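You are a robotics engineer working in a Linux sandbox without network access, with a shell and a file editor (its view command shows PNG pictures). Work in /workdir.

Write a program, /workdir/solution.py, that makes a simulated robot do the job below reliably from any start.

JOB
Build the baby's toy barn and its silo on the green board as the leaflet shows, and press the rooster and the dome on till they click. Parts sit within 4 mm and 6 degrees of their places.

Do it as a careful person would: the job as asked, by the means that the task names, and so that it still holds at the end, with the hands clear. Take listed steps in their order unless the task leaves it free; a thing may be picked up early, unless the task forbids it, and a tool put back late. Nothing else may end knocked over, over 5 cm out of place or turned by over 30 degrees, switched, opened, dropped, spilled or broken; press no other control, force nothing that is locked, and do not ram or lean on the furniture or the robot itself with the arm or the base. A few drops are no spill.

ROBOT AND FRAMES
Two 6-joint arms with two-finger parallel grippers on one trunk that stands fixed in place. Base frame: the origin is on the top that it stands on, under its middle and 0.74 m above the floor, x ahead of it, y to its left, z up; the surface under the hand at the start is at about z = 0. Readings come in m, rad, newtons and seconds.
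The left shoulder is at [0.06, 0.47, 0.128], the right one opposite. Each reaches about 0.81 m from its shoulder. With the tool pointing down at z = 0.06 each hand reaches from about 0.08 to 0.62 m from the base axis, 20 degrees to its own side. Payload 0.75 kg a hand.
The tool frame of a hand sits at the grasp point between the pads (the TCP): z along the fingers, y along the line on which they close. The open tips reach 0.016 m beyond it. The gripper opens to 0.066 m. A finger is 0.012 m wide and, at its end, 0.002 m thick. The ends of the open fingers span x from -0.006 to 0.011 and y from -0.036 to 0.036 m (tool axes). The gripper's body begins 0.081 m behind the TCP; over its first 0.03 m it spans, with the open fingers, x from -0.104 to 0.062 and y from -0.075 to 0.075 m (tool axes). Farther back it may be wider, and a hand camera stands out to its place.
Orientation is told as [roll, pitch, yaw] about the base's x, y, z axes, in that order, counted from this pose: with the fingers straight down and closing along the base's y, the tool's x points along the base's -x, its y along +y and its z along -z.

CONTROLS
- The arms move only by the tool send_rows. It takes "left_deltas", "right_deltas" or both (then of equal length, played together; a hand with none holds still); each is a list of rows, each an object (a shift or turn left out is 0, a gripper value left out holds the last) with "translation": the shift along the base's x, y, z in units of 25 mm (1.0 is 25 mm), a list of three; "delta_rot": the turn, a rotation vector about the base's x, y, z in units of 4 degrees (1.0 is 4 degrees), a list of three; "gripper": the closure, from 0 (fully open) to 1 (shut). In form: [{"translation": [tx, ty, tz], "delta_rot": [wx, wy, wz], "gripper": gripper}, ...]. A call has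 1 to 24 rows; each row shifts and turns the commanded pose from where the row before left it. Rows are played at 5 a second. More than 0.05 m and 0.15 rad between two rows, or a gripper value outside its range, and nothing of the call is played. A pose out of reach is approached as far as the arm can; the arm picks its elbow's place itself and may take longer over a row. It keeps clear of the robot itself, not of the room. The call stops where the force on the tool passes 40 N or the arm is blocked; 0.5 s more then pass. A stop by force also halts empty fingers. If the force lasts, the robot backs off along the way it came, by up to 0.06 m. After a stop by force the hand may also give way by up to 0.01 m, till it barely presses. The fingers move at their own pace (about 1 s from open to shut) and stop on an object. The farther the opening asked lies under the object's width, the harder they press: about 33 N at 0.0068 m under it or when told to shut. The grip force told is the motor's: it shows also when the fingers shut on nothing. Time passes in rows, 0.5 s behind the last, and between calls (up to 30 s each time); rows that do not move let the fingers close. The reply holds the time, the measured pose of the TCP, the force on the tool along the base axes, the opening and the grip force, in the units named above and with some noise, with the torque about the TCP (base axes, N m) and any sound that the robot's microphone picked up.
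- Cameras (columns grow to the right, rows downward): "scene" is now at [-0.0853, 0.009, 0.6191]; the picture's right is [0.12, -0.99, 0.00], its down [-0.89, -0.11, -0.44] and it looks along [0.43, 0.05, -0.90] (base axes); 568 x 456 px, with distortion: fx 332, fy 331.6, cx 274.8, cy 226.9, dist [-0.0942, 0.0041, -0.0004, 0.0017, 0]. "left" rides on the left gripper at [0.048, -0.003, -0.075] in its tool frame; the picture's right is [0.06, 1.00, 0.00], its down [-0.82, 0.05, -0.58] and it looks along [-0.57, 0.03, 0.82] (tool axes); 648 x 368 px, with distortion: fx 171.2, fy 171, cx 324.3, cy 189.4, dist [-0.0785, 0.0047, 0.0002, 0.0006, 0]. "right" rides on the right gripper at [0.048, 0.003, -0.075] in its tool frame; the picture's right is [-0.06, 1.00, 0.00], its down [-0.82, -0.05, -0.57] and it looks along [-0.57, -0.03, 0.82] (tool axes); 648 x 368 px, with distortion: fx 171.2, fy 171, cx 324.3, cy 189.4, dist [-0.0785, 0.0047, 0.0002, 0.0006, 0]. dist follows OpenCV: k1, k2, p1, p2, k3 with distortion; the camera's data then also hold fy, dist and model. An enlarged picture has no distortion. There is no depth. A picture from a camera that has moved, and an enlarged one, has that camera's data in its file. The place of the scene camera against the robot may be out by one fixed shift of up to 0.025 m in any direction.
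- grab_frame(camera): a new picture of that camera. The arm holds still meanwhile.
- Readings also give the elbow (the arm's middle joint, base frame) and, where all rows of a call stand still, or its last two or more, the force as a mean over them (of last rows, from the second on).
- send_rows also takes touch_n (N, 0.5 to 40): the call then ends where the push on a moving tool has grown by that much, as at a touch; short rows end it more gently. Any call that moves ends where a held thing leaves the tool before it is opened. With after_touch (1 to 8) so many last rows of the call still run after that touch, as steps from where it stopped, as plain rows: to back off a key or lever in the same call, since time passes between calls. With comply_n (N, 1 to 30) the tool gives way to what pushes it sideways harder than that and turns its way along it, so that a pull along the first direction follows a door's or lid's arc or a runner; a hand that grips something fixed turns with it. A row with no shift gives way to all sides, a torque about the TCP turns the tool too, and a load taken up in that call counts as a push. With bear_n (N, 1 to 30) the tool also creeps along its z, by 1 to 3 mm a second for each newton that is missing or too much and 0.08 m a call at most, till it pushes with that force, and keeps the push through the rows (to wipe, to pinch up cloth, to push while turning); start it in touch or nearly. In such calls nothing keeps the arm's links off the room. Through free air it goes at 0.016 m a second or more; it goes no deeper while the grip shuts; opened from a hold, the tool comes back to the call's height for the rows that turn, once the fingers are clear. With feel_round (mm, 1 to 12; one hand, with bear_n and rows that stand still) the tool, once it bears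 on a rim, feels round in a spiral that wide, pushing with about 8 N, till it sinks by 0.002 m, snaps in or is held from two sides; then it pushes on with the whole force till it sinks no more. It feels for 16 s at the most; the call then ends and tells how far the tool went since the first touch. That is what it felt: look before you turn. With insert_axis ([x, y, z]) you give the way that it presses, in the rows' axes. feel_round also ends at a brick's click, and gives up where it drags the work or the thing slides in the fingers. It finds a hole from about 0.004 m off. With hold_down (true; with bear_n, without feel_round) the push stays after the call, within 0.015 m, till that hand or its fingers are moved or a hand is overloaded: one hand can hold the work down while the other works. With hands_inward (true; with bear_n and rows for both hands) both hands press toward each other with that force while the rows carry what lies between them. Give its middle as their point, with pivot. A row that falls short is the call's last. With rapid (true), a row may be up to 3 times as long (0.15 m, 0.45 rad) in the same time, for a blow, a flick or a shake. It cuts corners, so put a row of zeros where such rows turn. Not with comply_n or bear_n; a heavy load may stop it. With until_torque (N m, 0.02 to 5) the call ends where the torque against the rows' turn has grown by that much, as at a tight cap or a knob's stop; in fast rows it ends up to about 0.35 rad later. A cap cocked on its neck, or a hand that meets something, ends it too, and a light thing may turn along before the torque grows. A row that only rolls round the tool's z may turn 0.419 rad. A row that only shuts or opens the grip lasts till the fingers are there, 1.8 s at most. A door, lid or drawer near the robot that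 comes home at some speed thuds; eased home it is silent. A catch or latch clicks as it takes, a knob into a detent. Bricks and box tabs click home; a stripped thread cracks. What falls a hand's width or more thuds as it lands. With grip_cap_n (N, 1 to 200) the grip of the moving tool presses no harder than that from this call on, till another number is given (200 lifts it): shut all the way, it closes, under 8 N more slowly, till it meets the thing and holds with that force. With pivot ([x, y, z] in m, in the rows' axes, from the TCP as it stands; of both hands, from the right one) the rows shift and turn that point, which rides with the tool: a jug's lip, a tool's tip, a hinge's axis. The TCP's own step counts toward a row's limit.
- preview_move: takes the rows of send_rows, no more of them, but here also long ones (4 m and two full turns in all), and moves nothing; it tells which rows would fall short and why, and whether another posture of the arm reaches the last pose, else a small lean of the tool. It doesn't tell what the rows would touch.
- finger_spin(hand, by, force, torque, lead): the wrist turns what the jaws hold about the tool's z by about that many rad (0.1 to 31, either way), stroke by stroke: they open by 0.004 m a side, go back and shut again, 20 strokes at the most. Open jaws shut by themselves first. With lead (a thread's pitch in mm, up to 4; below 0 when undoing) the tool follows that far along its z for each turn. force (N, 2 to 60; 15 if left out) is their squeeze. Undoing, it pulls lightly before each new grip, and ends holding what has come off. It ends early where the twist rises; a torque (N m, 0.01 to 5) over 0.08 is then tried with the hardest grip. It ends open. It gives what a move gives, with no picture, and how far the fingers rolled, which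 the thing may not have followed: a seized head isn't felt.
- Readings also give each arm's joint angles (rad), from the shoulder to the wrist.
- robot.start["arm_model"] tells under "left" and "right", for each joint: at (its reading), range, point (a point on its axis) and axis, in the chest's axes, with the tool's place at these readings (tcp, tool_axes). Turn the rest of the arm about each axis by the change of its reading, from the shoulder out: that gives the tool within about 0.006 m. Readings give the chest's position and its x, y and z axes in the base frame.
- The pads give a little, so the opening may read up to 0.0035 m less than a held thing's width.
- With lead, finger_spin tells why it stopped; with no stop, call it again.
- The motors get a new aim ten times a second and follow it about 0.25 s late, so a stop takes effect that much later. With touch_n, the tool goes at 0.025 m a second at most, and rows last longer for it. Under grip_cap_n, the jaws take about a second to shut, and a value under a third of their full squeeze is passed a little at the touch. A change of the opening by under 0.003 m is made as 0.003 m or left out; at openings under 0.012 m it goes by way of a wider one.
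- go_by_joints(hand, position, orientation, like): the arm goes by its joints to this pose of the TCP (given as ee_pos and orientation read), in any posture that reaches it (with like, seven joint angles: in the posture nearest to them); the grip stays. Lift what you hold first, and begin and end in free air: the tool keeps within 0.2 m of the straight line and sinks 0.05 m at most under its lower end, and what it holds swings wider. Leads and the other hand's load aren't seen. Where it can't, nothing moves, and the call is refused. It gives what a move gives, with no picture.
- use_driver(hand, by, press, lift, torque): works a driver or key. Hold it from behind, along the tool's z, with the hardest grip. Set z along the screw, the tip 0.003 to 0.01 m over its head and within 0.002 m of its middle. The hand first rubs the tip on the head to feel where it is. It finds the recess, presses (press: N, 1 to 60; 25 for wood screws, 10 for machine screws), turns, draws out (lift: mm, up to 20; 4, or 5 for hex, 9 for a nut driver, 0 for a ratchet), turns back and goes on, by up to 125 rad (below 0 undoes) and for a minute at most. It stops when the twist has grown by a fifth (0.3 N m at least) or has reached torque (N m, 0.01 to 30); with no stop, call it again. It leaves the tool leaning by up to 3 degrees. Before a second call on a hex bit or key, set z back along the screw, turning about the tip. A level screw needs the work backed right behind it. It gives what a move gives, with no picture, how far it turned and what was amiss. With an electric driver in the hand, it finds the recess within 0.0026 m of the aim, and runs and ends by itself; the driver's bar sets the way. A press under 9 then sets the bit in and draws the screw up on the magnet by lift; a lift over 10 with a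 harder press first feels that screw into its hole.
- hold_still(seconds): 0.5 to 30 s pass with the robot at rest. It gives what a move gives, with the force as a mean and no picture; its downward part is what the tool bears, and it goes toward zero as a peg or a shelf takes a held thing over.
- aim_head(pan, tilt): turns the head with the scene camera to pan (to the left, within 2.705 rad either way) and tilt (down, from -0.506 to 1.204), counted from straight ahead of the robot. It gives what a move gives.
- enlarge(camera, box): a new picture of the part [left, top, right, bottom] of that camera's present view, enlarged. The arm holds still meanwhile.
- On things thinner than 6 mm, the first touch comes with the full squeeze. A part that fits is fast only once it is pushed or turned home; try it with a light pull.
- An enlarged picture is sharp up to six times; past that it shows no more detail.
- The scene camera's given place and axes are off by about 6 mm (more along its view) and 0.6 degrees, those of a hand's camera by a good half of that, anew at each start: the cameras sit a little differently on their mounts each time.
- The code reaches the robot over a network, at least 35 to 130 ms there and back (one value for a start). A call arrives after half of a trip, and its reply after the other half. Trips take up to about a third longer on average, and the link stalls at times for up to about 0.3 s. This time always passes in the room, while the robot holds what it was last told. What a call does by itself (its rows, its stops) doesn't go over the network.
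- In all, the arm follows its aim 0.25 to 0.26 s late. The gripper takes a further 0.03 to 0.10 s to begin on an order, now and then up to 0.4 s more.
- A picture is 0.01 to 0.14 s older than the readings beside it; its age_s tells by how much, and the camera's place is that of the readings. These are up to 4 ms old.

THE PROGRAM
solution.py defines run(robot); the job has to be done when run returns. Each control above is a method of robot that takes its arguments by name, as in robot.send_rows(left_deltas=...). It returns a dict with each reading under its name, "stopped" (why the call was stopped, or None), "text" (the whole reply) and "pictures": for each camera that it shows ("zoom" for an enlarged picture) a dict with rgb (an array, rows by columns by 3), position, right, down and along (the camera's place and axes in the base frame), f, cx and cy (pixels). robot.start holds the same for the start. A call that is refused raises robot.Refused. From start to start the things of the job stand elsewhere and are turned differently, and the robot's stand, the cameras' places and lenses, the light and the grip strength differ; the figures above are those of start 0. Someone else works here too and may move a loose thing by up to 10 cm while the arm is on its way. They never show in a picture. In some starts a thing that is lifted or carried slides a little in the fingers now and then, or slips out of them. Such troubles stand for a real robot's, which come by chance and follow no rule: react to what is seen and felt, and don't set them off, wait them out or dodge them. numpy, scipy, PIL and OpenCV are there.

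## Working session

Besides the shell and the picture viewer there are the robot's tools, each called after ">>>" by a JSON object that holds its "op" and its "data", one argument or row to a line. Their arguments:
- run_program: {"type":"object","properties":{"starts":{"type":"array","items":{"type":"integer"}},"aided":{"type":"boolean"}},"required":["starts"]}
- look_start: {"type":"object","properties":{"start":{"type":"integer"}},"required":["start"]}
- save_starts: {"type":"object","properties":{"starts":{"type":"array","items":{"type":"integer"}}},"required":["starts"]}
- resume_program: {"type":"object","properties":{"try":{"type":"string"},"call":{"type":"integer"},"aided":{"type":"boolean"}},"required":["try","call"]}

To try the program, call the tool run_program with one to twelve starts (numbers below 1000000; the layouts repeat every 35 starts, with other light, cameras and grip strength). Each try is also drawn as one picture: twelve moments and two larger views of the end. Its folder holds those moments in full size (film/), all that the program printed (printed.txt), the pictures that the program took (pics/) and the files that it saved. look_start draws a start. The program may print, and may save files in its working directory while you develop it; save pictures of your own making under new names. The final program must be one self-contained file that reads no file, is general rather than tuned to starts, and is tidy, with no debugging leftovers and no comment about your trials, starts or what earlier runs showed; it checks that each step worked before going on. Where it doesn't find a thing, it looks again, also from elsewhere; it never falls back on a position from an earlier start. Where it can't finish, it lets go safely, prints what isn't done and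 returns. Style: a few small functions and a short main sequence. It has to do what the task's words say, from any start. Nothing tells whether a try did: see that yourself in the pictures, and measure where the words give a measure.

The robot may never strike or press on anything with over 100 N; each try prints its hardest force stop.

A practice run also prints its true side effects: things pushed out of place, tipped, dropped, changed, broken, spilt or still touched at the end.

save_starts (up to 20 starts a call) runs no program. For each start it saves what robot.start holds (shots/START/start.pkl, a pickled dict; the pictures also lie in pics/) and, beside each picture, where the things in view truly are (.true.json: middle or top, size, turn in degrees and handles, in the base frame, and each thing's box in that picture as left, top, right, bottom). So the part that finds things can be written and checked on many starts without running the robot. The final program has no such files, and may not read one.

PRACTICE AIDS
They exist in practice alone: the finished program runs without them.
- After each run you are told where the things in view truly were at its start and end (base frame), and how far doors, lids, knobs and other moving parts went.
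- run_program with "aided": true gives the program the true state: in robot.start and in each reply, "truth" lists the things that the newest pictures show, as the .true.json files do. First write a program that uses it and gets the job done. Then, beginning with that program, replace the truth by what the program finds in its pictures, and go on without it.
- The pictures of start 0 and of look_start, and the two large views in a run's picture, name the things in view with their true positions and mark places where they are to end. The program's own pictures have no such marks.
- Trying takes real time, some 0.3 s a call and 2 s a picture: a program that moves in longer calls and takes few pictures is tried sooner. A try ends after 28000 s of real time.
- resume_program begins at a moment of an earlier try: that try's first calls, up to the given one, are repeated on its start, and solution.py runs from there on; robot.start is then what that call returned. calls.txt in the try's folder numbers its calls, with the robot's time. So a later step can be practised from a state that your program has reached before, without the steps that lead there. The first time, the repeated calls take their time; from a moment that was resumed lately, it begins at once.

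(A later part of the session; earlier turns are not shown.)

```bash
cd /workdir; cat dev/p7*.py
```

```text
# ---------------------------------------------------------------- taking and passing parts

def on_top(shift, angle):
    """The covariance of a thing that may have been pushed over the table (mm, degrees)."""
    return spread((shift, shift, 0.3), (0.1, 0.1, angle))


def sight(bench, arm, part, doubt):
    """Looks at a part that the hand is near. It has to be where it was, give or take the doubt (mm, degrees)."""
    if part.parent is None:
        loose = {part: spread((doubt, doubt, doubt / 2), (doubt / 4, doubt / 4, doubt))}
    elif part.parent in bench.things:
        loose = {part.parent: spread((doubt, doubt, 1), (0.3, 0.3, doubt / 2)), part: spread(1, 1.5)}
    else:
        loose = {part: spread(doubt / 4, doubt / 8) + bench.other(arm).in_grip(doubt / 3)[part]}
    if not bench.shows(bench.look(arm, loose, corners_of(loose, 3 * doubt)), part):
        raise Mishap(f"the {part.name} is not where it was")


def approach(bench, arm, part, grasp, opening):
    """Brings the fingers to a pose on a part, by sight."""
    bench.travel(arm, arm.joints_for(part.world @ grasp @ pose(-BACK * Z)), opening)
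    sight(bench, arm, part, 4)
    arm.slide(part.world @ grasp @ pose(-BACK / 2 * Z))
    sight(bench, arm, part, 1.5)
    arm.slide(part.world @ grasp, 8 * MM)
    arm.settle(part.world @ grasp, arm.hand, (1, 1, 1.2), 1.5, 8)


def grip(bench, arm, part, grasp, width):
    """Closes a hand on a part, which may be in the other hand."""
    approach(bench, arm, part, grasp, ajar(width))
    try:
        arm.grip(0)
    except Mishap:      # the robot halts if the part slides out of the other hand as this one takes it
        for each in bench.arms:
            each.sync()
        arm.grip(0)
    if not -4 * MM < arm.width - width < 2.5 * MM:
        raise Mishap(f"the {part.name} was not gripped well")
    slip = gap(inverse(part.world @ grasp) @ arm.hand.T, np.eye(4))
    part.haunts = part.haunts if bench.other(arm).held else (Frame(part.T, part.parent),)
    part.parent, part.T = arm.hand, inverse(grasp @ moved(np.eye(4), slip * [1, 0, 1, 0, 1, 0]))
    arm.held, arm.pinch = part, arm.width


def release(arm):
    """Opens the fingers and draws the hand back along them."""
    width, arm.held = arm.pinch if arm.held else arm.width, None
    arm.grip(ajar(width))
    arm.slide(arm.hand.T @ pose(-BACK * Z))


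def check_grip(bench, arm):
    """Sees how a part sits in the fingers."""
    if abs(arm.width - arm.pinch) > 3 * MM:
        raise Mishap(f"the {arm.held.name} has left the fingers")
    bench.look(arm, arm.in_grip(1.5), corners_of([arm.held], 15))


def lift(bench, arm):
    """Raises the held part till it is free of what it stood in."""
    heights = np.arange(LIFTS[-1], 0.14, 10 * MM)
    room = clearance(carry(raised(arm.held.world, heights), arm.held.shape.edges[:, :3]), 0, bench.but(arm.held))
    arm.slide(raised(arm.hand.T, heights[np.argmax(room > 8 * MM)]), 8 * MM)


def best_turn(bench, arm, goal):
    """Of the turns in which the held part looks as at the goal, the least awkward: how much so, and the turn."""
    part = arm.held
    grasps = goal @ KINDS[part.name].turns @ inverse(part.T)
    costs = strain(arm, visit(grasps, entry_heights(part, goal)), arm.pinch, bench.but(part))
    return costs.min(), KINDS[part.name].turns[costs.argmin()]


def choose_hand(bench, giver, goal):
    """Passes the held part to the other hand if that one can better take it to the goal. Gives who holds it."""
    part, taker, direct = giver.held, bench.other(giver), best_turn(bench, giver, goal)[0]
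    if direct < DETOUR + 1 or not KINDS[part.name].passes:
        return giver
    cost, *way = best_handover(part, giver, [(0, inverse(part.T), giver.pinch)], taker, goal, bench.but(part))
    note('HANDOVER direct %.1f pass %.1f' % (direct, cost))
    if direct <= cost + DETOUR:
        return giver
    bench.travel(giver, giver.joints_for(way[1] @ inverse(part.T)))
    check_grip(bench, giver)
    grip(bench, taker, part, *way[2:])
    release(giver)
    bench.go_home(giver)
    check_grip(bench, taker)
    return taker


def resting_places(bench, part):
    """Where a part can be put aside: a wall in a free slot of its stand, anything else on the table."""
    if "wall" not in part.name:
        spots = free_spots(part, bench.but(part))[:12]
        return [Frame(spot @ rest) for rest in [np.eye(4)] + resting_poses(part)[::9] for spot in spots]
    stand = next(thing for thing in bench.things if thing.name == "stand")
    slots = [Frame(pose(np.array(place) * MM), stand) for _, place in CONTENTS["stand"]]
    return [slot for slot in slots if all(np.linalg.norm(slot.place - wall.place) > 0.01 for wall in bench.on(stand))]


def set_down(bench, arm, wish=None):
    """Puts the held part aside: where it is wished, if the hand can, or else on a free spot."""
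    part = arm.held
    spots = ([] if wish is None else [Frame(wish)]) + resting_places(bench, part)
    if spots and spots[0].parent:
        arm = choose_hand(bench, arm, spots[0].world)
    spot = next((spot for spot in spots if np.isfinite(best_turn(bench, arm, spot.world)[0])), None)
    if spot is None:
        raise Unfinished(f"there is no spot for the {part.name}")
    if spot.parent:
        return put(bench, arm, spot)
    spot = spot.T @ best_turn(bench, arm, spot.T)[1]
    bench.travel(arm, arm.joints_for(arm.grasp_for(part, raised(spot, HOVER))))
    check_grip(bench, arm)
    arm.slide(arm.grasp_for(part, raised(spot, GAP)), 6 * MM)
    arm.settle(raised(spot, -MM), part, (3, 3, 1.2), 1, 8)
    part.parent, part.T = None, raised(part.world, spot[2, 3] - part.place[2])
    release(arm)


def fetch(bench, parts, goal):
    """Gets one of these parts into a hand that can take it to the goal."""
    for _ in range(4):
        arm, spot = next((arm for arm in bench.arms if arm.held), None), None
        if arm is None:
            leg = min((best_way(bench.arms, part, goal, bench.but(part)) for part in parts), key=price)
            note('LEG', leg.part.name, leg.arm.name, 'cost %.1f' % leg.cost, 'spot', leg.spot is not None, 'axis', leg.grasp[:3, 2], leg.grasp[:3, 3] * 1000)
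            if np.isinf(leg.cost):
                bench.forget(leg.part)
                raise Mishap(f"neither arm can get at the {leg.part.name}")
            arm, spot = leg.arm, leg.spot
            bench.go_home(bench.other(arm))
            grip(bench, arm, leg.part, leg.grasp, leg.width)
            lift(bench, arm)
        check_grip(bench, arm)
        if arm.held in parts:
            arm = choose_hand(bench, arm, goal if spot is None else spot)
            if spot is None and np.isfinite(best_turn(bench, arm, goal)[0]):
                return arm
        set_down(bench, arm, spot)
    raise Mishap(f"no hand got a good hold of the {parts[0].name}")


# ---------------------------------------------------------------- fitting parts

Entry = namedtuple("Entry", "tip mouth depth")      # a frame on the held part, where it goes in, and how far (mm)
ASIDE = np.array([0 * X, 0 * X, Y, -Y, X, -X])      # to which side of a mouth a tip is aimed, from try to try
STIR = np.array([(0, 0, 0), (1, 1, 0), (1, -1, 0), (-1, -1, 0), (-1, 1, 0), (0, 0, 0)]) * [1.5, 2, 0]


def watch(bench, arm, goal, seats, place):
    """Looks at the held part, at a place on its way to the goal and at the loose parts there."""
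    part, loose = arm.held, {goal.root: on_top(1, 0.4), **arm.in_grip(0.7)}
    loose.update({seat: play(seat, seat.world, (0.3, 0.3, 0.1), 0.7) for seat in seats})
    views = bench.look(arm, loose, np.vstack([corners_of([part] + seats), place + box((-35,) * 3, (35,) * 3) * MM]))
    if bench.denies(views, part):
        raise Mishap(f"the {part.name} is not where it was in the fingers")


def arrive(bench, arm, goal):
    """Brings the held part over its goal, and the other hand's camera beside it."""
    part, base = arm.held, goal.root
    bench.travel(arm, arm.joints_for(arm.grasp_for(part, raised(goal.world, entry_heights(part, goal.world)[-1]))))
    bench.stand_by(arm, visit(arm.grasp_for(part, goal.world), entry_heights(part, goal.world)))
    views = bench.look(arm, {base: on_top(3, 1), **arm.in_grip(1.5)}, corners_of([base, part]))
    if not bench.shows(views, base) or not bench.shows(views, part):
        raise Mishap(f"the {base.name} or the {part.name} is not where it was")


def offset(frame, T):
    """The step, in the axes of a pose, from that pose to a frame."""
    return gap(inverse(T) @ frame.world, np.eye(4))


def inside(entry):
    x, y, z = offset(entry.tip, entry.mouth.world)[:3] / MM
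    return z < -2.5 and abs(x) < 6 and abs(y) < 3


def enter(bench, arm, goal, entries, seats, shift):
    """Brings each tip in turn over its mouth, this exactly (mm), and lowers it in. What isn't in is tried anew."""
    part, shift, checks, sinks = arm.held, np.array(shift), 0, []
    for _ in range(24):
        if not (entries_left := list(itertools.dropwhile(inside, entries))):
            return
        if np.isinf(best_turn(bench, arm, goal.world)[0]):
            raise Mishap(f"the {part.name} has slid too far in the fingers")
        tip, mouth, depth = entries_left[0]
        aim = mouth.world @ pose(ASIDE[sinks.count(tip) % len(ASIDE)] * np.minimum(3 * shift, 1.3) * MM)
        above = arm.arc(arm.joints_for(arm.grasp_for(tip, aim)), GAP)
        hover = arm.pose_at(above) @ inverse(arm.hand.T) @ tip.world
        miss = abs(offset(tip, hover))
        note('   miss', len(entries_left), offset(tip, hover))
        if checks > 4 or checks and (miss[:3] < [1.5, 1.5, 2] * shift * MM).all() and miss[3:].max() < 3 * DEG:
            arm.sink(tip.place[2] - mouth.place[2] + depth * MM)
            checks, sinks = 0, sinks + [tip]
        else:
            if (rise := max(entry.mouth.place[2] - entry.tip.place[2] for entry in entries_left)) > -MM:
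                arm.slide(raised(arm.hand.T, rise + GAP + 2 * MM), 6 * MM)
            if abs(offset(tip, hover)[:3]).max() > GAP or miss[3:].max() > 3 * DEG:
                arm.slide(arm.grasp_for(tip, hover), 6 * MM)
            arm.settle(hover, tip, shift, (1.5, 1.5, 0.6))
            checks += 1
        watch(bench, arm, goal, seats, mouth.place)
        note('   sunk' if not checks else '   at', offset(tip, mouth.world), 'F', arm.force)
    raise Mishap(f"the {part.name} did not go in")


def off_groove(wall, post):
    """Whether a wall's lower corner has come half way down a post outside its groove."""
    ends = np.outer([1, -1], np.vstack(wall.shape.corners)[:, 0].max() * X)
    x, y, z = min(carry(inverse(post.world) @ wall.world, ends), key=lambda end: np.linalg.norm(end[:2]))
    return z < 66 * MM and max(abs(x), abs(y)) > 8.9 * MM


def lower(bench, arm, goal, seats, patience):
    """Slides the held part down by sight, and eases it so many times where it binds. Tells if it got to its place."""
    part, aim, height = arm.held, np.inf, np.inf
    while True:
        before, (*aside, height) = height, offset(part, goal.world)[:3]
        note('   lower', offset(part, goal.world), 'F', arm.force)
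        binds = height > min(aim + 6 * MM, before - MM)
        if height < 2.5 * MM or binds and not patience:
            return height < 4 * MM
        if binds or np.linalg.norm(aside) > 2.3 * MM:
            arm.settle(raised(goal.world, height + 2 * MM), part, (0.7, 0.7, 2), 1, 6)
        aim, patience = height - 25 * MM if height > 30 * MM else -MM, patience - binds
        arm.slide(arm.grasp_for(part, raised(goal.world, aim)), 5 * MM)
        watch(bench, arm, goal, seats, goal.place)
        if any(seat.name == "post" and off_groove(part, seat) for seat in seats):
            note('   off groove')
            return False


def press(arm, frame, most):
    """Presses straight down with a frame on the hand, harder and harder, till it clicks or gives way."""
    seat = aim = frame.world
    for force in range(3, most + 1, 3):
        if arm.clicked or arm.force[2] > most or frame.place[2] < seat[2, 3] - 4 * MM:
            break
        aim = raised(pose(0.6 * (seat - frame.world)[:3, 3] * [1, 1, 0]) @ aim, frame.place[2] - aim[2, 3])
        arm.push(frame, aim, force)
        note('   push', force, gap(inverse(seat) @ frame.world, np.eye(4)), 'F', arm.force)
    arm.push(frame, raised(seat, frame.place[2] - seat[2, 3]), 0)


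def groove(post, goal):
    """The top of that groove of a post which faces a wall's place, turned like that place."""
    tops = carry(post.world, ring(5.2, 99, 4) * MM)
    mouth = Frame(pose(min(tops, key=lambda top: np.linalg.norm(top - goal.place)), goal.world[:3, :3]))
    mouth.attach(post)
    return mouth


def fit_wall(bench, arm, goal):
    """Tips a wall so that one lower corner goes into its groove first, then the other; then slides it down.

    On the way the wall is stirred a little, so that an end which has come down beside its groove finds it.
    """
    wall, posts, entries = arm.held, [], []
    half = np.vstack(wall.shape.corners)[:, 0].max()
    side = np.sign((inverse(wall.world) @ arm.camera.world)[0, 3])
    for end, room, depth in ((side, 2.3, 8), (-side, 1.0, 8)):
        corner = end * half * X
        posts.append(min(bench.placed("post"), key=lambda post: np.linalg.norm(post.place - carry(goal.world, corner))))
        mouth = groove(posts[-1], goal)
        mouth.T = mouth.T @ pose(-end * room * MM * X) @ about(Y, side * min(7.5 * MM / half, 8.5 * DEG))
        entries.append(Entry(Frame(pose(corner), wall), mouth, depth))
    enter(bench, arm, goal, entries, posts, (0.8, 0.22, 1.5))
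    for height in (66, 38, 26, 38):
        stirred = arm.grasp_for(wall, goal.world @ pose((STIR + height * Z) * MM))
        arm.slide(stirred[0], 4 * MM)
        arm.follow(arm.joints_for(stirred), 1.5 * MM)
        if lower(bench, arm, goal, posts, 0):
            return
    if any(off_groove(wall, post) for post in posts):
        raise Mishap(f"the {wall.name} has missed a groove")


def fit_part(bench, arm, goal):
    """Puts the held part into its socket or over its peg, and presses it if it is one that clicks."""
    part, seats = arm.held, [] if goal.parent is goal.root else [goal.parent]
    mouth = Frame(pose(entry_depth(part, goal.world) * Z), goal)
    enter(bench, arm, goal, [Entry(part, mouth, 7)], seats, (0.5, 0.5, 1.5))
    if lower(bench, arm, goal, seats, 3) and part.name in BUTTONS:
        press(arm, part, 30)


def inspect(bench, arm, part, fall=0.0):
    """Sees where a part has come to rest, which may have sunk by up to so much since it was let go."""
    part.world = raised(part.world, -fall / 2)
    loose = {part.root: on_top(1, 0.4), part: spread((1.5, 1.5, 1.5 + fall / 2 / MM), 1.5)}
    if not bench.shows(bench.look(arm, loose, corners_of([part], 30)), part):
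        raise Mishap(f"the {part.name} is not where it was put")


def put(bench, arm, goal):
    """Fits the held part into its place and lets go of it."""
    part, goal.T = arm.held, goal.T @ best_turn(bench, arm, goal.world)[1]
    part.haunts += (goal,)
    arrive(bench, arm, goal)
    try:
        (fit_wall if "wall" in part.name and goal.root is bench.board else fit_part)(bench, arm, goal)
    except Mishap:
        if not arm.clicked:
            raise
    part.attach(goal.parent)
    if part.name in BUTTONS and part.place[2] < goal.place[2] + 4 * MM:
        part.world = goal.world
    release(arm)
    inspect(bench, arm, part, max(part.place[2] - goal.place[2], 0))


def press_home(bench, part):
    """Presses a part that lies loosely in its place, with the edge of the shut fingertips."""
    (x, z), turns = BUTTONS[part.name], about(Z, np.arange(0, 360, 20 if part.name == "dome" else 180) * DEG)
    ways = []
    for arm, lean in itertools.product(bench.arms, range(-48, 49, 12)):
        edge = np.array([2.5 - 4.5 * np.sign(lean), 0, 16]) * MM
        touches = pose(np.array([x, 0, z]) * MM) @ turns @ about(Z, 90 * DEG) @ about(Y, lean * DEG) @ DOWN @ pose(-edge)
        costs = strain(arm, visit(part.world @ touches, LIFTS[:1]), 0, bench.but(part)) + (lean / 30) ** 2
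        ways.append((costs.min(), arm, touches[costs.argmin()], edge))
    cost, arm, touch, edge = min(ways, key=lambda way: way[0])
    if np.isinf(cost):
        raise Unfinished(f"neither arm can press the {part.name}")
    bench.go_home(bench.other(arm))
    approach(bench, arm, part, raised(touch, MM), 0)
    press(arm, Frame(pose(edge), arm.hand), 42)
    arm.slide(arm.hand.T @ pose(-BACK * Z))
    inspect(bench, arm, part)


# ---------------------------------------------------------------- the job

# The leaflet's steps: each part with its place (mm) and its turn (degrees) on the board.
STEPS = [("post", (x, y, 8), 0) for x, y in SOCKETS] + [
    ("window wall", (-40, 48, 22), 0), ("end wall", (-110, 0, 22), 90), ("end wall", (30, 0, 22), 90),
    ("door wall", (-40, -48, 22), 0), ("roof", (-40, 0, 101), 0), ("rooster", (-40, 0, 187), 0),
    ("drum", (100, 0, 22), 0), ("drum", (100, 0, 70), 0), ("dome", (100, 0, 118), 0)]
ROOF = [step[0] for step in STEPS].index("roof")
BUTTONS = {"rooster": (-2.5, 33.7), "dome": (0, 34)}        # where (x, z) to press the parts that click


def goal_of(bench, step):
    """The frame of a step's place. The rooster's rides on the roof, the others on the board."""
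    name, place, yaw = step
    goal = Frame(pose(np.array(place) * MM) @ about(Z, yaw * DEG), bench.board)
    for roof in bench.placed("roof") if name == "rooster" else ():
        goal.world = pose(carry(roof.world, 86 * MM * Z), goal.world[:3, :3])
        goal.attach(roof)
    return goal


def sits(part, goal):
    """Whether a part is within 4 mm, at its foot and at its middle, and within 6 degrees of its place."""
    axis = np.outer([0, np.vstack(part.shape.corners)[:, 2].max() / 2], Z)
    off = np.linalg.norm(carry(part.world, axis) - carry(goal.world, axis), axis=1).max()
    askew = min(np.linalg.norm(gap(T, part.world)[3:]) for T in goal.world @ KINDS[part.name].turns)
    return off < 4 * MM and (askew < 6 * DEG or part.name in ("drum", "dome"))


def seated(bench, step):
    """The part that sits in a step's place, if any."""
    return next((part for part in bench.placed(step[0]) if sits(part, goal_of(bench, step))), None)


def undone(bench):
    """The steps that are still to do. What is under the roof was checked before that went on."""
    steps = STEPS[ROOF:] if seated(bench, STEPS[ROOF]) else STEPS
    return [step for step in steps if not (step[0] in bench.clicked if step[0] in BUTTONS else seated(bench, step))]


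def spares(bench, step, within=np.inf):
    """The parts that could fill a step's place, this near to it as seen from above."""
    used, place = [seated(bench, other) for other in STEPS], goal_of(bench, step).place
    return [thing for thing in bench.but(*used)
            if thing.name == step[0] and np.linalg.norm((thing.place - place)[:2]) < within]


def build(bench, step):
    """Does one step, and sees that the part sits in its place and has clicked if it should."""
    goal = goal_of(bench, step)
    for arm in bench.arms:
        arm.clicked = False
    try:
        if part := seated(bench, step):
            press_home(bench, part)
        else:
            put(bench, fetch(bench, spares(bench, step, 20 * MM) or spares(bench, step), goal.world), goal)
    finally:
        bench.clicked.update(step[0] for arm in bench.arms if arm.clicked)
    note('PLACED', step[0], *[offset(p, goal.world) for p in bench.placed(step[0]) if np.linalg.norm(p.place - goal.place) < 0.03])
    if step in undone(bench):
        raise Mishap(f"the {step[0]} is not home yet")


def clear_hands(bench):
    """Takes both hands out from among the things, and home."""
    reply = bench.robot.hold_still(seconds=1)
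    for arm in bench.arms:
        arm.read(reply)
        if arm.held and abs(arm.width - arm.pinch) > 3 * MM:
            bench.forget(arm.held)
            arm.held = None
    for arm in sorted((arm for arm in bench.arms if arm.away), key=lambda arm: bool(arm.held)):
        if arm.held:
            lift(bench, arm)
        elif clearance(*arm.balls(arm.joints, arm.width), bench.things) < 15 * MM:
            release(arm)
        bench.go_home(arm)


def recover(bench):
    """Brings the hands clear, and sees where everything is."""
    clear_hands(bench)
    for arm in bench.arms:
        arm.sync()
    bench.take_stock()


def insist(bench, action, *arguments):
    """Carries out an action. After a mishap it takes stock and tries again, at times with the arms learnt afresh."""
    for attempt in range(9):
        try:
            if attempt:
                recover(bench)
            for arm in bench.arms if attempt % 3 == 2 and bench.board else ():
                bench.calibrate(arm)
            return action(*arguments)
        except Mishap as mishap:
            print("Mishap:", mishap)
            for arm in bench.arms:
                arm.snags += [arm.joints] * arm.away
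    raise Unfinished("too many mishaps")


def prepare(bench):
    """Clears the view, learns the robot's errors and finds the parts."""
    for arm in bench.arms:
        arm.sync()
        arm.follow([arm.arc(arm.joints, 0.1), arm.home], PACE, OPEN)
        bench.find_fingers(arm)
    bench.find_wall()
    bench.find_board()
    bench.find_leaflet()
    for arm in bench.arms:
        insist(bench, bench.calibrate, arm)
    bench.lost = [new_group(name) for name in ("stand", "holder", "roof", "drum", "drum", "dome", "rooster")]
    insist(bench, bench.find)


def stuck(bench):
    """The steps that aren't done, though a part is at their place."""
    return [step for step in undone(bench) if spares(bench, step, 20 * MM)]


def advance(bench):
    """Does the first step that isn't done. A wall that is stuck comes before it, since it pushes the rest aside."""
    if stuck(bench):
        recover(bench)
        for arm in bench.arms:
            bench.survey(arm, 2)
    for step in [step for step in stuck(bench) if "wall" in step[0]][-1:] or undone(bench)[:1]:
        build(bench, step)


def assemble(bench):
    """Does the steps in their order, till a last look with the hands clear finds them all done."""
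    for _ in range(2 * len(STEPS)):
        insist(bench, advance, bench)
        if not undone(bench):
            insist(bench, recover, bench)
        if not undone(bench):
            return
    raise Unfinished("the parts don't stay in their places")


def let_go(bench):
    """Sets down what the hands still hold, and takes them clear."""
    try:
        clear_hands(bench)
        for arm in bench.arms:
            if arm.held:
                set_down(bench, arm)
        clear_hands(bench)
    except (Unfinished, Mishap, bench.robot.Refused) as reason:
        print("The hands could not be cleared:", reason)


def run(robot):
    bench = Bench(robot)
    try:
        prepare(bench)
        assemble(bench)
        print("Done: the barn and its silo stand, and the rooster and the dome have clicked.")
    except (Unfinished, Mishap, robot.Refused) as reason:
        print("Stopped:", reason)
        let_go(bench)
        print("Not done:", ", ".join(step[0] for step in (undone(bench) if bench.board else STEPS)))
```

```bash
cd /workdir; cat dev/p3*.py; cat dev/x_debug.py
```

```text
# ---------------------------------------------------------------- pictures

def ramp(value, none, full):
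    return np.clip((value - none) / (full - none), 0, 1)


class View:
    """An undistorted picture: what colours it shows where, and the frame of its camera."""

    def __init__(self, picture, camera):
        self.camera, self.rgb = camera, picture["rgb"]
        self.f, self.centre = picture["f"], np.array([picture["cx"], picture["cy"]]) - 0.5
        self.size = np.array(self.rgb.shape[1::-1])
        logs = np.log(cv2.GaussianBlur(self.rgb.astype(np.float32), (0, 0), 0.8) + 6)
        light, red, blue = logs.mean(2), logs[..., 0] - logs[..., 1], logs[..., 2] - logs[..., 1]
        self.tones = np.dstack([light, red, blue])
        plain = ramp(blue, -0.36, -0.24) * ramp(blue, 0.2, 0.1) * ramp(red, 0.26, 0.17) * ramp(red, -0.22, -0.12)
        self.colours = np.dstack([
            ramp(red, -0.02, -0.16) * ramp(blue, -0.1, -0.22),
            ramp(red, 0.5, 0.75),
            plain * ramp(light, 3.9, 4.3),
            plain * ramp(light, 3.5, 3.85) * ramp(light, 5.0, 4.8) * ramp(blue, -0.24, -0.12),
            ramp(blue, 0.08, 0.2) * ramp(red, -0.06, -0.18),
            ramp(blue, -0.24, -0.08) * ramp(red, 0.02, -0.1),
            ramp(blue, -0.8, -1.0) * ramp(red, 0.6, 0.45) * ramp(red, 0.0, 0.1),
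            ramp(blue, -0.3, -0.5) * ramp(red, 0.6, 0.45) * ramp(red, 0.0, 0.12),
            ramp(light, 4.25, 3.95) * ramp(red, 0.6, 0.45)]).astype(np.float32)

    def project(self, points):
        local = carry(inverse(self.camera.world), points)
        depth = np.maximum(local[..., 2:], 1e-3)
        return local[..., :2] / depth * self.f + self.centre, depth[..., 0]

    def covers(self, pixels, margin=4):
        return np.all((pixels > margin) & (pixels < self.size - 1 - margin), axis=-1)

    def point_at(self, pixel, height):
        """Where the ray through a pixel meets a level plane."""
        T = self.camera.world
        ray = T[:3, :3] @ np.r_[(np.array(pixel) - self.centre) / self.f, 1]
        return T[:3, 3] + ray * (height - T[2, 3]) / ray[2]


def hidden(eye, points, frame, margin):
    """Which points lie behind or in the blocks of a frame, when those are grown by a margin."""
    back = inverse(frame.world)
    eye, points = carry(back, eye), carry(back, points)
    result = np.zeros(len(points), bool)
    for planes in frame.shape.blocks:
        start = planes[:, :3] @ eye + planes[:, 3] - margin
        end = points @ planes[:, :3].T + planes[:, 3] - margin
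        crossing = start / np.where(abs(start - end) < 1e-12, 1e-12, start - end)
        enter = np.where((start > 0) & (end <= 0), crossing, 0).max(1)
        leave = np.where((start <= 0) & (end > 0), crossing, 1).min(1)
        result |= (enter < leave) & ~((start > 0) & (end > 0)).any(1) & (start.max() > 0)
    return result


class Trace:
    """The edge points of one thing that a view should show."""

    def __init__(self, view, thing, others):
        self.view, self.thing = view, thing
        T, eye, edges = thing.world, view.camera.place, thing.shape.edges
        rays = unit(edges[:, :3] - carry(inverse(T), eye))
        facing = -np.c_[(edges[:, 3:6] * rays).sum(1), (edges[:, 6:9] * rays).sum(1)]
        outline = (facing > 0).sum(1) == 1
        keep = outline | ((facing.min(1) > 0.12) & (edges[:, 12] > 0))
        edges, facing, outline = edges[keep], facing[keep], outline[keep]
        first, second = edges[:, 3:6], edges[:, 6:9]
        across = unit(second * abs(facing[:, :1]) + np.where(outline, 1, -1)[:, None] * first * abs(facing[:, 1:]))
        bulge = np.where(outline[:, None], across, unit(first + second))
        inset = (first + second) / (1.001 + (first * second).sum(1, keepdims=True))
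        points = carry(T, edges[:, :3] + edges[:, 11:12] * (bulge - inset))
        pixels, depth = view.project(points)
        keep = view.covers(pixels) & (depth > 0.02)
        for other in [thing] + [o for o in others if o is not thing]:
            if keep.any():
                keep[keep] = ~hidden(eye, points[keep], other, (-0.7 if other is thing else 0.5) * MM)
        self.points, self.pixels, self.depth, self.outline = points[keep], pixels[keep], depth[keep], outline[keep]
        self.scale = view.f * MM / self.depth       # pixels to the millimetre
        self.normals = unit(across[keep] @ T[:3, :3].T @ view.camera.world[:3, :2])
        self.inner, self.outer = edges[keep, 9:11].astype(int).T
        upward = (first - second)[keep] @ T[2, :3]
        self.shading = np.where(~self.outline & (abs(upward) > 0.6), np.sign(upward), 0)

    def motion(self, frame):
        """How each point's pixel moves with a step of the frame."""
        sign = int(self.thing.rides_on(frame)) - int(self.view.camera.rides_on(frame))
        if not sign:
            return np.zeros((len(self.points), 2, 6))
        axes = self.view.camera.world[:3, :3].T
        slopes = ((self.pixels - self.view.centre) / self.view.f)[:, :, None]
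        shift = (axes[:2] - slopes * axes[2]) * (sign * self.view.f / self.depth)[:, None, None]
        return np.concatenate([shift, np.cross((self.points - frame.place)[:, None], shift)], axis=2)

    def flaws(self):
        """The errors (pixels) that all points may share: a shift of the picture, and a swelling of the outline."""
        return np.c_[0.2 * self.normals, self.outline * np.hypot(0.35, 0.1 * self.scale)]

    def agreement(self, pixels, reach, chosen=slice(None)):
        """From 0 to 1: how much the picture at these pixels looks like each point's edge."""
        view, step = self.view, self.normals[chosen] * reach
        (u, v), (s, t) = (np.moveaxis(np.clip(np.rint(p), 0, view.size - 1).astype(int), -1, 0)
                          for p in (pixels - step, pixels + step))
        change = view.tones[v, u] - view.tones[t, s]
        contrast = np.linalg.norm(change, axis=-1)
        inside, outside = view.colours[v, u, self.inner[chosen]], view.colours[t, s, self.outer[chosen]]
        likeness = inside * np.where(self.outline[chosen], 1 - 0.4 * outside, outside)
        return likeness * contrast / (contrast + 0.12) * (change[..., 0] * self.shading[chosen] >= 0)

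    def offsets(self, reach):
        """How far along its normal each point's edge is found (pixels), and how clear it is."""
        steps = np.arange(-reach - 1, reach + 1.01, 0.5)
        line = self.pixels[:, None] + steps[:, None] * self.normals[:, None]
        along = self.normals[:, None, ::-1] * [-1, 1]
        tones = sum(cv2.remap(self.view.tones, (line + k * along).astype(np.float32), None, cv2.INTER_LINEAR,
                              borderMode=cv2.BORDER_REPLICATE) for k in (-1.5, 0, 1.5)) / 3
        slope = np.linalg.norm(np.gradient(np.exp(tones[..., :1] - 4.6) * (1 + tones * [0, 1, 1]), axis=1), axis=-1)
        peak = np.pad((slope[:, 1:-1] > slope[:, :-2]) & (slope[:, 1:-1] >= slope[:, 2:]), ((0, 0), (1, 1)))
        clear = self.agreement(line.swapaxes(0, 1), 2.0).T * peak * (slope > 0.008)
        best = np.clip((clear * np.exp(-0.5 * (steps / reach) ** 2)).argmax(1), 1, len(steps) - 2)
        rows = np.arange(len(best))
        before, here, after = (slope[rows, best + k] for k in (-1, 0, 1))
        fine = np.clip(0.5 * (before - after) / np.minimum(before - 2 * here + after, -1e-9), -1, 1)
        return steps[best] + 0.5 * fine, clear[rows, best] * (clear[rows, best] > 0.15)


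def traces_of(views, things, others):
    traces = [Trace(view, thing, others) for view in views for thing in things]
    return [trace for trace in traces if len(trace.points) >= 4]


def search(views, things, others, frame, prior, rounds=7, tries=300):
    """Moves a frame, within its uncertainty, to where the things' edges agree best with the pictures."""
    traces = [t for t in traces_of(views, things, others) if t.motion(frame).any()]
    if not traces:
        return 0.0
    share = min(1.0, 400 / sum(len(t.points) for t in traces))
    picks = [RANDOM.permutation(len(t.points))[:int(len(t.points) * share) + 1] for t in traces]
    motions = [t.motion(frame)[pick] for t, pick in zip(traces, picks)]
    mean, covariance, weight = np.zeros(6), prior * 1.5, np.linalg.inv(prior)
    for _ in range(rounds):
        steps = np.vstack([mean, RANDOM.multivariate_normal(mean, covariance, tries, method="eigh")])
        scores = []
        for trace, pick, motion in zip(traces, picks, motions):
            shifts = (motion @ steps.T).transpose(2, 0, 1)
            reach = np.clip(0.5 * (shifts * trace.normals[pick]).sum(2).std(0), 1.5, 12)[:, None]
            scores.append(trace.agreement(trace.pixels[pick] + shifts, reach, pick))
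        score = np.hstack(scores).mean(1) - 0.002 * ((steps @ weight) * steps).sum(1)
        best = steps[np.argsort(-score)[:tries // 12]]
        mean, covariance = best.mean(0), 0.75 * np.cov(best.T) + 0.25 * covariance
    if score.max() > 0.12:
        frame.world = moved(frame.world, mean)
    return score.max()


def refine(views, things, others, priors, anchors=None, reaches=(5, 3, 2, 2)):
    """Fits the frames in priors (frame: covariance) to the edges nearby; gives their covariances."""
    anchors = anchors or {frame: frame.T for frame in priors}
    for reach in reaches:
        traces = traces_of(views, things, others)
        if not traces:
            return priors
        misses, clear = np.hstack([trace.offsets(reach) for trace in traces])
        weights = clear / (1 + np.hstack([0.3 * trace.scale for trace in traces]) ** 2)
        rows = np.vstack([np.hstack([np.einsum("ni,nij->nj", t.normals, t.motion(f)) for f in priors]) for t in traces])
        rows = np.hstack([rows, block_diag(*[trace.flaws() for trace in traces])])
        belief = block_diag(*map(np.linalg.inv, priors.values()), np.eye(3 * len(traces)))
        pulls = [gap(anchors[f] if f.parent is None else f.parent.world @ anchors[f], f.world) for f in priors]
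        pull, step = belief @ np.hstack(pulls + [np.zeros(3 * len(traces))]), np.zeros(len(belief))
        for scale in (1.0, 0.6, 0.4, 0.4):
            trust = weights / (1 + ((misses - rows @ step) / (scale * reach)) ** 2) ** 2
            information = rows.T @ (rows * trust[:, None]) + belief
            step = np.linalg.solve(information, rows.T @ (trust * misses) + pull)
        for i, frame in enumerate(priors):
            frame.world = moved(frame.world, step[6 * i:6 * i + 6])
    covariance = np.linalg.inv(information)
    return {frame: covariance[6 * i:6 * i + 6, 6 * i:6 * i + 6] for i, frame in enumerate(priors)}


def support(views, thing, others):
    """The share of a thing's visible edge points that the pictures bear out, and their number."""
    found = [np.zeros(0, bool)]
    for trace in traces_of(views, [thing], others):
        offsets, clear = trace.offsets(3)
        found.append((clear > 0) & (abs(offsets) < 1 + 0.4 * trace.scale))
    found = np.concatenate(found)
    return found.sum() / max(len(found), 1), len(found)


def silhouette(view, things, scale=1.0):
    """A mask of where the things lie in a view."""
    mask = np.zeros(np.rint(view.size[::-1] * scale).astype(int), np.uint8)
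    for thing in things:
        for corners in thing.shape.corners:
            pixels, depth = view.project(carry(thing.world, corners))
            if depth.min() > 0.02:
                cv2.fillConvexPoly(mask, cv2.convexHull(np.rint((pixels + 0.5) * scale - 0.5).astype(np.int32)), 1)
    return mask


def guesses(view, root, members, colour, rests, known, bases):
    """Poses of a frame at rest at which its members cover a patch of their colour, the likeliest first.

    The known things don't count as patches. The frame rests on the table, or on one of the bases.
    """
    patch = view.colours[..., colour] * (1 - cv2.dilate(silhouette(view, known), np.ones((3, 3), np.uint8)))
    _, _, facts, centres = cv2.connectedComponentsWithStats((patch > 0.5).astype(np.uint8))
    root.world = np.eye(4)
    corners = np.vstack([member.corners for member in members])
    middle, size = (corners.min(0) + corners.max(0)) / 2, np.linalg.norm(np.ptp(corners, axis=0))
    places, found = [], []
    for blob in 1 + np.argsort(-facts[1:, cv2.CC_STAT_AREA])[:40]:
        place = view.point_at(centres[blob], middle[2])
        span = size * view.f / view.project(place)[1]
        if (len(places) == 5 or facts[blob, cv2.CC_STAT_AREA] < (span / 12) ** 2 or not on_table(place)
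                or any(np.linalg.norm(place - other) < size / 3 for other in places)):
            continue
        places.append(place)
        scale = min(1.0, 60 / span)
        small = cv2.resize(patch, np.rint(view.size * scale).astype(int), interpolation=cv2.INTER_AREA)
        for rest in rests:
            above = view.point_at(centres[blob], carry(rest, middle)[2] + BASE_TOP)
            if any(hidden(above, above[None] * [1, 1, 0], base, 0)[0] for base in bases):
                rest = raised(rest, BASE_TOP)
            height = carry(rest, middle)[2]
            centre = view.point_at(centres[blob], height)
            root.world = pose(centre - carry(rest, middle)) @ rest
            mask = silhouette(view, members, scale)
            if mask.sum() > 8:
                score, shift = best_shift(small, mask, int(span * scale / 2))
                found.append((score, pose(view.point_at(centres[blob] + shift / scale, height) - centre) @ root.world))
    return [T for score, T in sorted(found, key=lambda guess: -guess[0]) if score > 0.15]


def best_shift(patch, mask, reach):
    """The shift of a mask by which it covers the patch best and its surroundings least, and how well."""
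    mask, patch = np.pad(mask, reach + 3), np.pad(patch, reach + 3)
    band = cv2.dilate(mask, np.ones((7, 7), np.uint8))
    x, y, w, h = cv2.boundingRect(band)
    kernel = (mask / mask.sum() - 0.8 * (band - mask) / (band - mask).sum())[y:y + h, x:x + w].astype(np.float32)
    scores = cv2.matchTemplate(patch[y - reach:y + h + reach, x - reach:x + w + reach], kernel, cv2.TM_CCORR)
    _, score, _, place = cv2.minMaxLoc(scores)
    return score, np.array(place) - reach


def on_table(place):
    return -0.06 < place[0] < 0.72 and abs(place[1]) < 0.76


# ================================================================ development only
import pickle, base64, traceback, time as _time
np.set_printoptions(precision=1, suppress=True, linewidth=200)
def st(d): return np.r_[d[:3]/MM,d[3:]/DEG]
def note(*a): print(*[st(x) if isinstance(x,np.ndarray) and x.shape==(6,) else x for x in a])
def overlay(view,things,others):
    im=view.rgb[...,::-1].copy()
    for t in traces_of([view],things,others):
        off,cl=t.offsets(3)
        for p,o,c in zip(t.pixels,off,cl):
            cv2.circle(im,(int(p[0]*16),int(p[1]*16)),12,(0,255,0) if c>0 and abs(o)<1.2 else (0,255,255) if c>0 else (255,0,255),-1,cv2.LINE_AA,4)
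    return im
class Spy:
    def __init__(s,robot): s.r=robot; s.start=robot.start; s.Refused=robot.Refused; s.n=0; s.t=0; s.truth={}; s.pics=[]
    def __getattr__(s,name):
        def call(**k):
            r=getattr(s.r,name)(**k); s.n+=1; s.t=r.get('t',s.t); s.last=r
            if r.get('stopped'): print(f'  STOPPED c{s.n} t{s.t}',r['stopped'],'|',' '.join(l for l in r['text'].split('\n') if 'width' in l or 'contact' in l or 'ee_pos' in l or 'joint' in l))
            for line in r['text'].split('\n'):
                if 'hear' in line.lower(): print(f'  SOUND c{s.n}',line)
            if name=='enlarge': s.pics.append(r['pictures']['zoom'])
            return r
        return call
def _save(b):
    ids={}; out=[]
    def enc(o):
        if isinstance(o,Spy): return ('robot',)
        for k,v in SHAPES.items():
            if o is v: return ('shape',k)
        if isinstance(o,(Bench,Arm,Frame,Shape)):
            if id(o) not in ids:
                ids[id(o)]=len(out); out.append(None); out[ids[id(o)]]=(type(o).__name__,{k:enc(v) for k,v in o.__dict__.items() if k not in('send',)})
            return ('ref',ids[id(o)])
        if isinstance(o,list): return ('list',[enc(v) for v in o])
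        if isinstance(o,tuple): return ('tuple',[enc(v) for v in o])
        return ('raw',o)
    enc(b); return pickle.dumps(out)
def _load(out,robot):
    out=pickle.loads(out); objs=[object.__new__(globals()[n]) for n,_ in out]
    def dec(e):
        return robot if e[0]=='robot' else SHAPES[e[1]] if e[0]=='shape' else objs[e[1]] if e[0]=='ref' else [dec(v) for v in e[1]] if e[0]=='list' else tuple(dec(v) for v in e[1]) if e[0]=='tuple' else e[1]
    for o,(n,d) in zip(objs,out):
        o.__dict__.update({k:dec(v) for k,v in d.items()})
    return objs[0]
def _lens(r): return {'pictures':{k:dict(p,rgb=np.zeros(p['rgb'].shape[:2]+(0,))) for k,p in r.start['pictures'].items()}}
def _snap(bench,*args):
    bench.args=list(args); s=_save(bench); del bench.args; bench.robot.pics.clear(); return s
def _keep(tag,snap,robot):
    pickle.dump((snap,_lens(robot),[dict(p,rgb=cv2.imencode('.jpg',p['rgb'],[1,95])[1]) for p in robot.pics]),open(f'{tag}.pkl','wb'))
_n=[0]
_look=Bench.look
def look(self,arm,loose,points):
    other=self.other(arm); before={f:f.T.copy() for f in (arm.hand,other.hand,*loose)}; snap=_snap(self,arm,list(loose),list(loose.values()),points)
    try: views=_look(self,arm,loose,points)
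    except Mishap:
        _n[0]+=1; _keep(f'L{_n[0]:03d}',snap,self.robot); print(f'L{_n[0]:03d} c{self.robot.n} denied'); raise
    _n[0]+=1; _keep(f'L{_n[0]:03d}',snap,self.robot)
    s=f'L{_n[0]:03d} c{self.robot.n} t{self.robot.t:.0f} {arm.name[0]} hand{st(gap(arm.hand.T,before[arm.hand]))}'
    if other.away: s+=f' obs{st(gap(other.hand.T,before[other.hand]))}'
    for f in loose: s+=f' {f.name[:5]}{st(gap(f.T,before[f]))}'+','.join('%.2f/%d'%support([v],f,self.screens()) for v in views)
    print(s.replace('  ',' ').replace('[ ','['),flush=True)
    return views
Bench.look=look
_spot=Bench.spot
def spot(self,group,wide,arm):
    snap=_snap(self,group,arm,wide.camera); ok=_spot(self,group,wide,arm); _n[0]+=1; root=group[0]
    self.robot.pics.insert(0,dict(rgb=wide.rgb,f=wide.f,cx=wide.centre[0]+.5,cy=wide.centre[1]+.5)); _keep(f'S{_n[0]:03d}',snap,self.robot)
    print(f'S{_n[0]:03d} c{self.robot.n}',root.name,ok,root.place*1000,'yaw %.1f'%(heading(root.world)/DEG),'up %.2f'%root.world[2,2],'pics',len(self.robot.pics)-1,arm and arm.name,flush=True)
    return ok
Bench.spot=spot
_settle=Arm.settle
def settle(self,goal,frame,shift,angle,*a):
    log=[]; send=self.send
    def spy(*b,**k):
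        send(*b,**k); log.append(st(gap(inverse(goal)@frame.world,np.eye(4))))
    log.append(st(gap(inverse(goal)@frame.world,np.eye(4)))); self.send=spy
    try: _settle(self,goal,frame,shift,angle,*a)
    finally: del self.send
    tol=np.r_[np.broadcast_to(shift,3),np.broadcast_to(angle,3)]
    print('     settle',len(log)-1,' '.join('%s%.1f'%('xyzabc'[abs(l/tol).argmax()],(l/tol)[abs(l/tol).argmax()]) for l in log))
Arm.settle=settle
_ck=globals().get('CK'); _ck=_ck and pickle.loads(base64.b64decode(_ck)); _only=globals().get('ONLY',99)
def _check(bench,what):
    r=bench.robot; print(f'==== {what} call {r.n} t{r.t:.0f}',flush=True)
    pickle.dump(dict(n=r.n,what=what,bench=_save(bench),start=_lens(r)),open(f'ck{r.n:04d}.pkl','wb'))
_build=build
def build(bench,step):
    _check(bench,f'STEP {STEPS.index(step)+1} {step[0]}')
    if STEPS.index(step)>=_only: raise Unfinished('enough')
    _build(bench,step)
_recover=recover
def recover(bench):
    _check(bench,'RECOVER'); _recover(bench)
if _ck:
    def prepare(bench):
        if _ck['what']=='RECOVER': recover(bench)
    def _init(self,robot):
        b=_load(_ck['bench'],robot); self.__dict__=b.__dict__; robot.start=_ck['start']; robot.n=_ck['n']
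    Bench.__init__=_init
_run=run
def run(robot):
    import sys, builtins
    log=open('log.txt','w'); brief=[]
    def quiet(*a,**k):
        line=' '.join(map(str,a)); log.write(line+'\n'); log.flush()
        if line.startswith(('Mishap','Stopped','Not done','Done','Traceback')): builtins.print(line[-600:])
    globals()['print']=quiet
    try: _run(Spy(robot))
    except Exception: print('Traceback '+traceback.format_exc())
```

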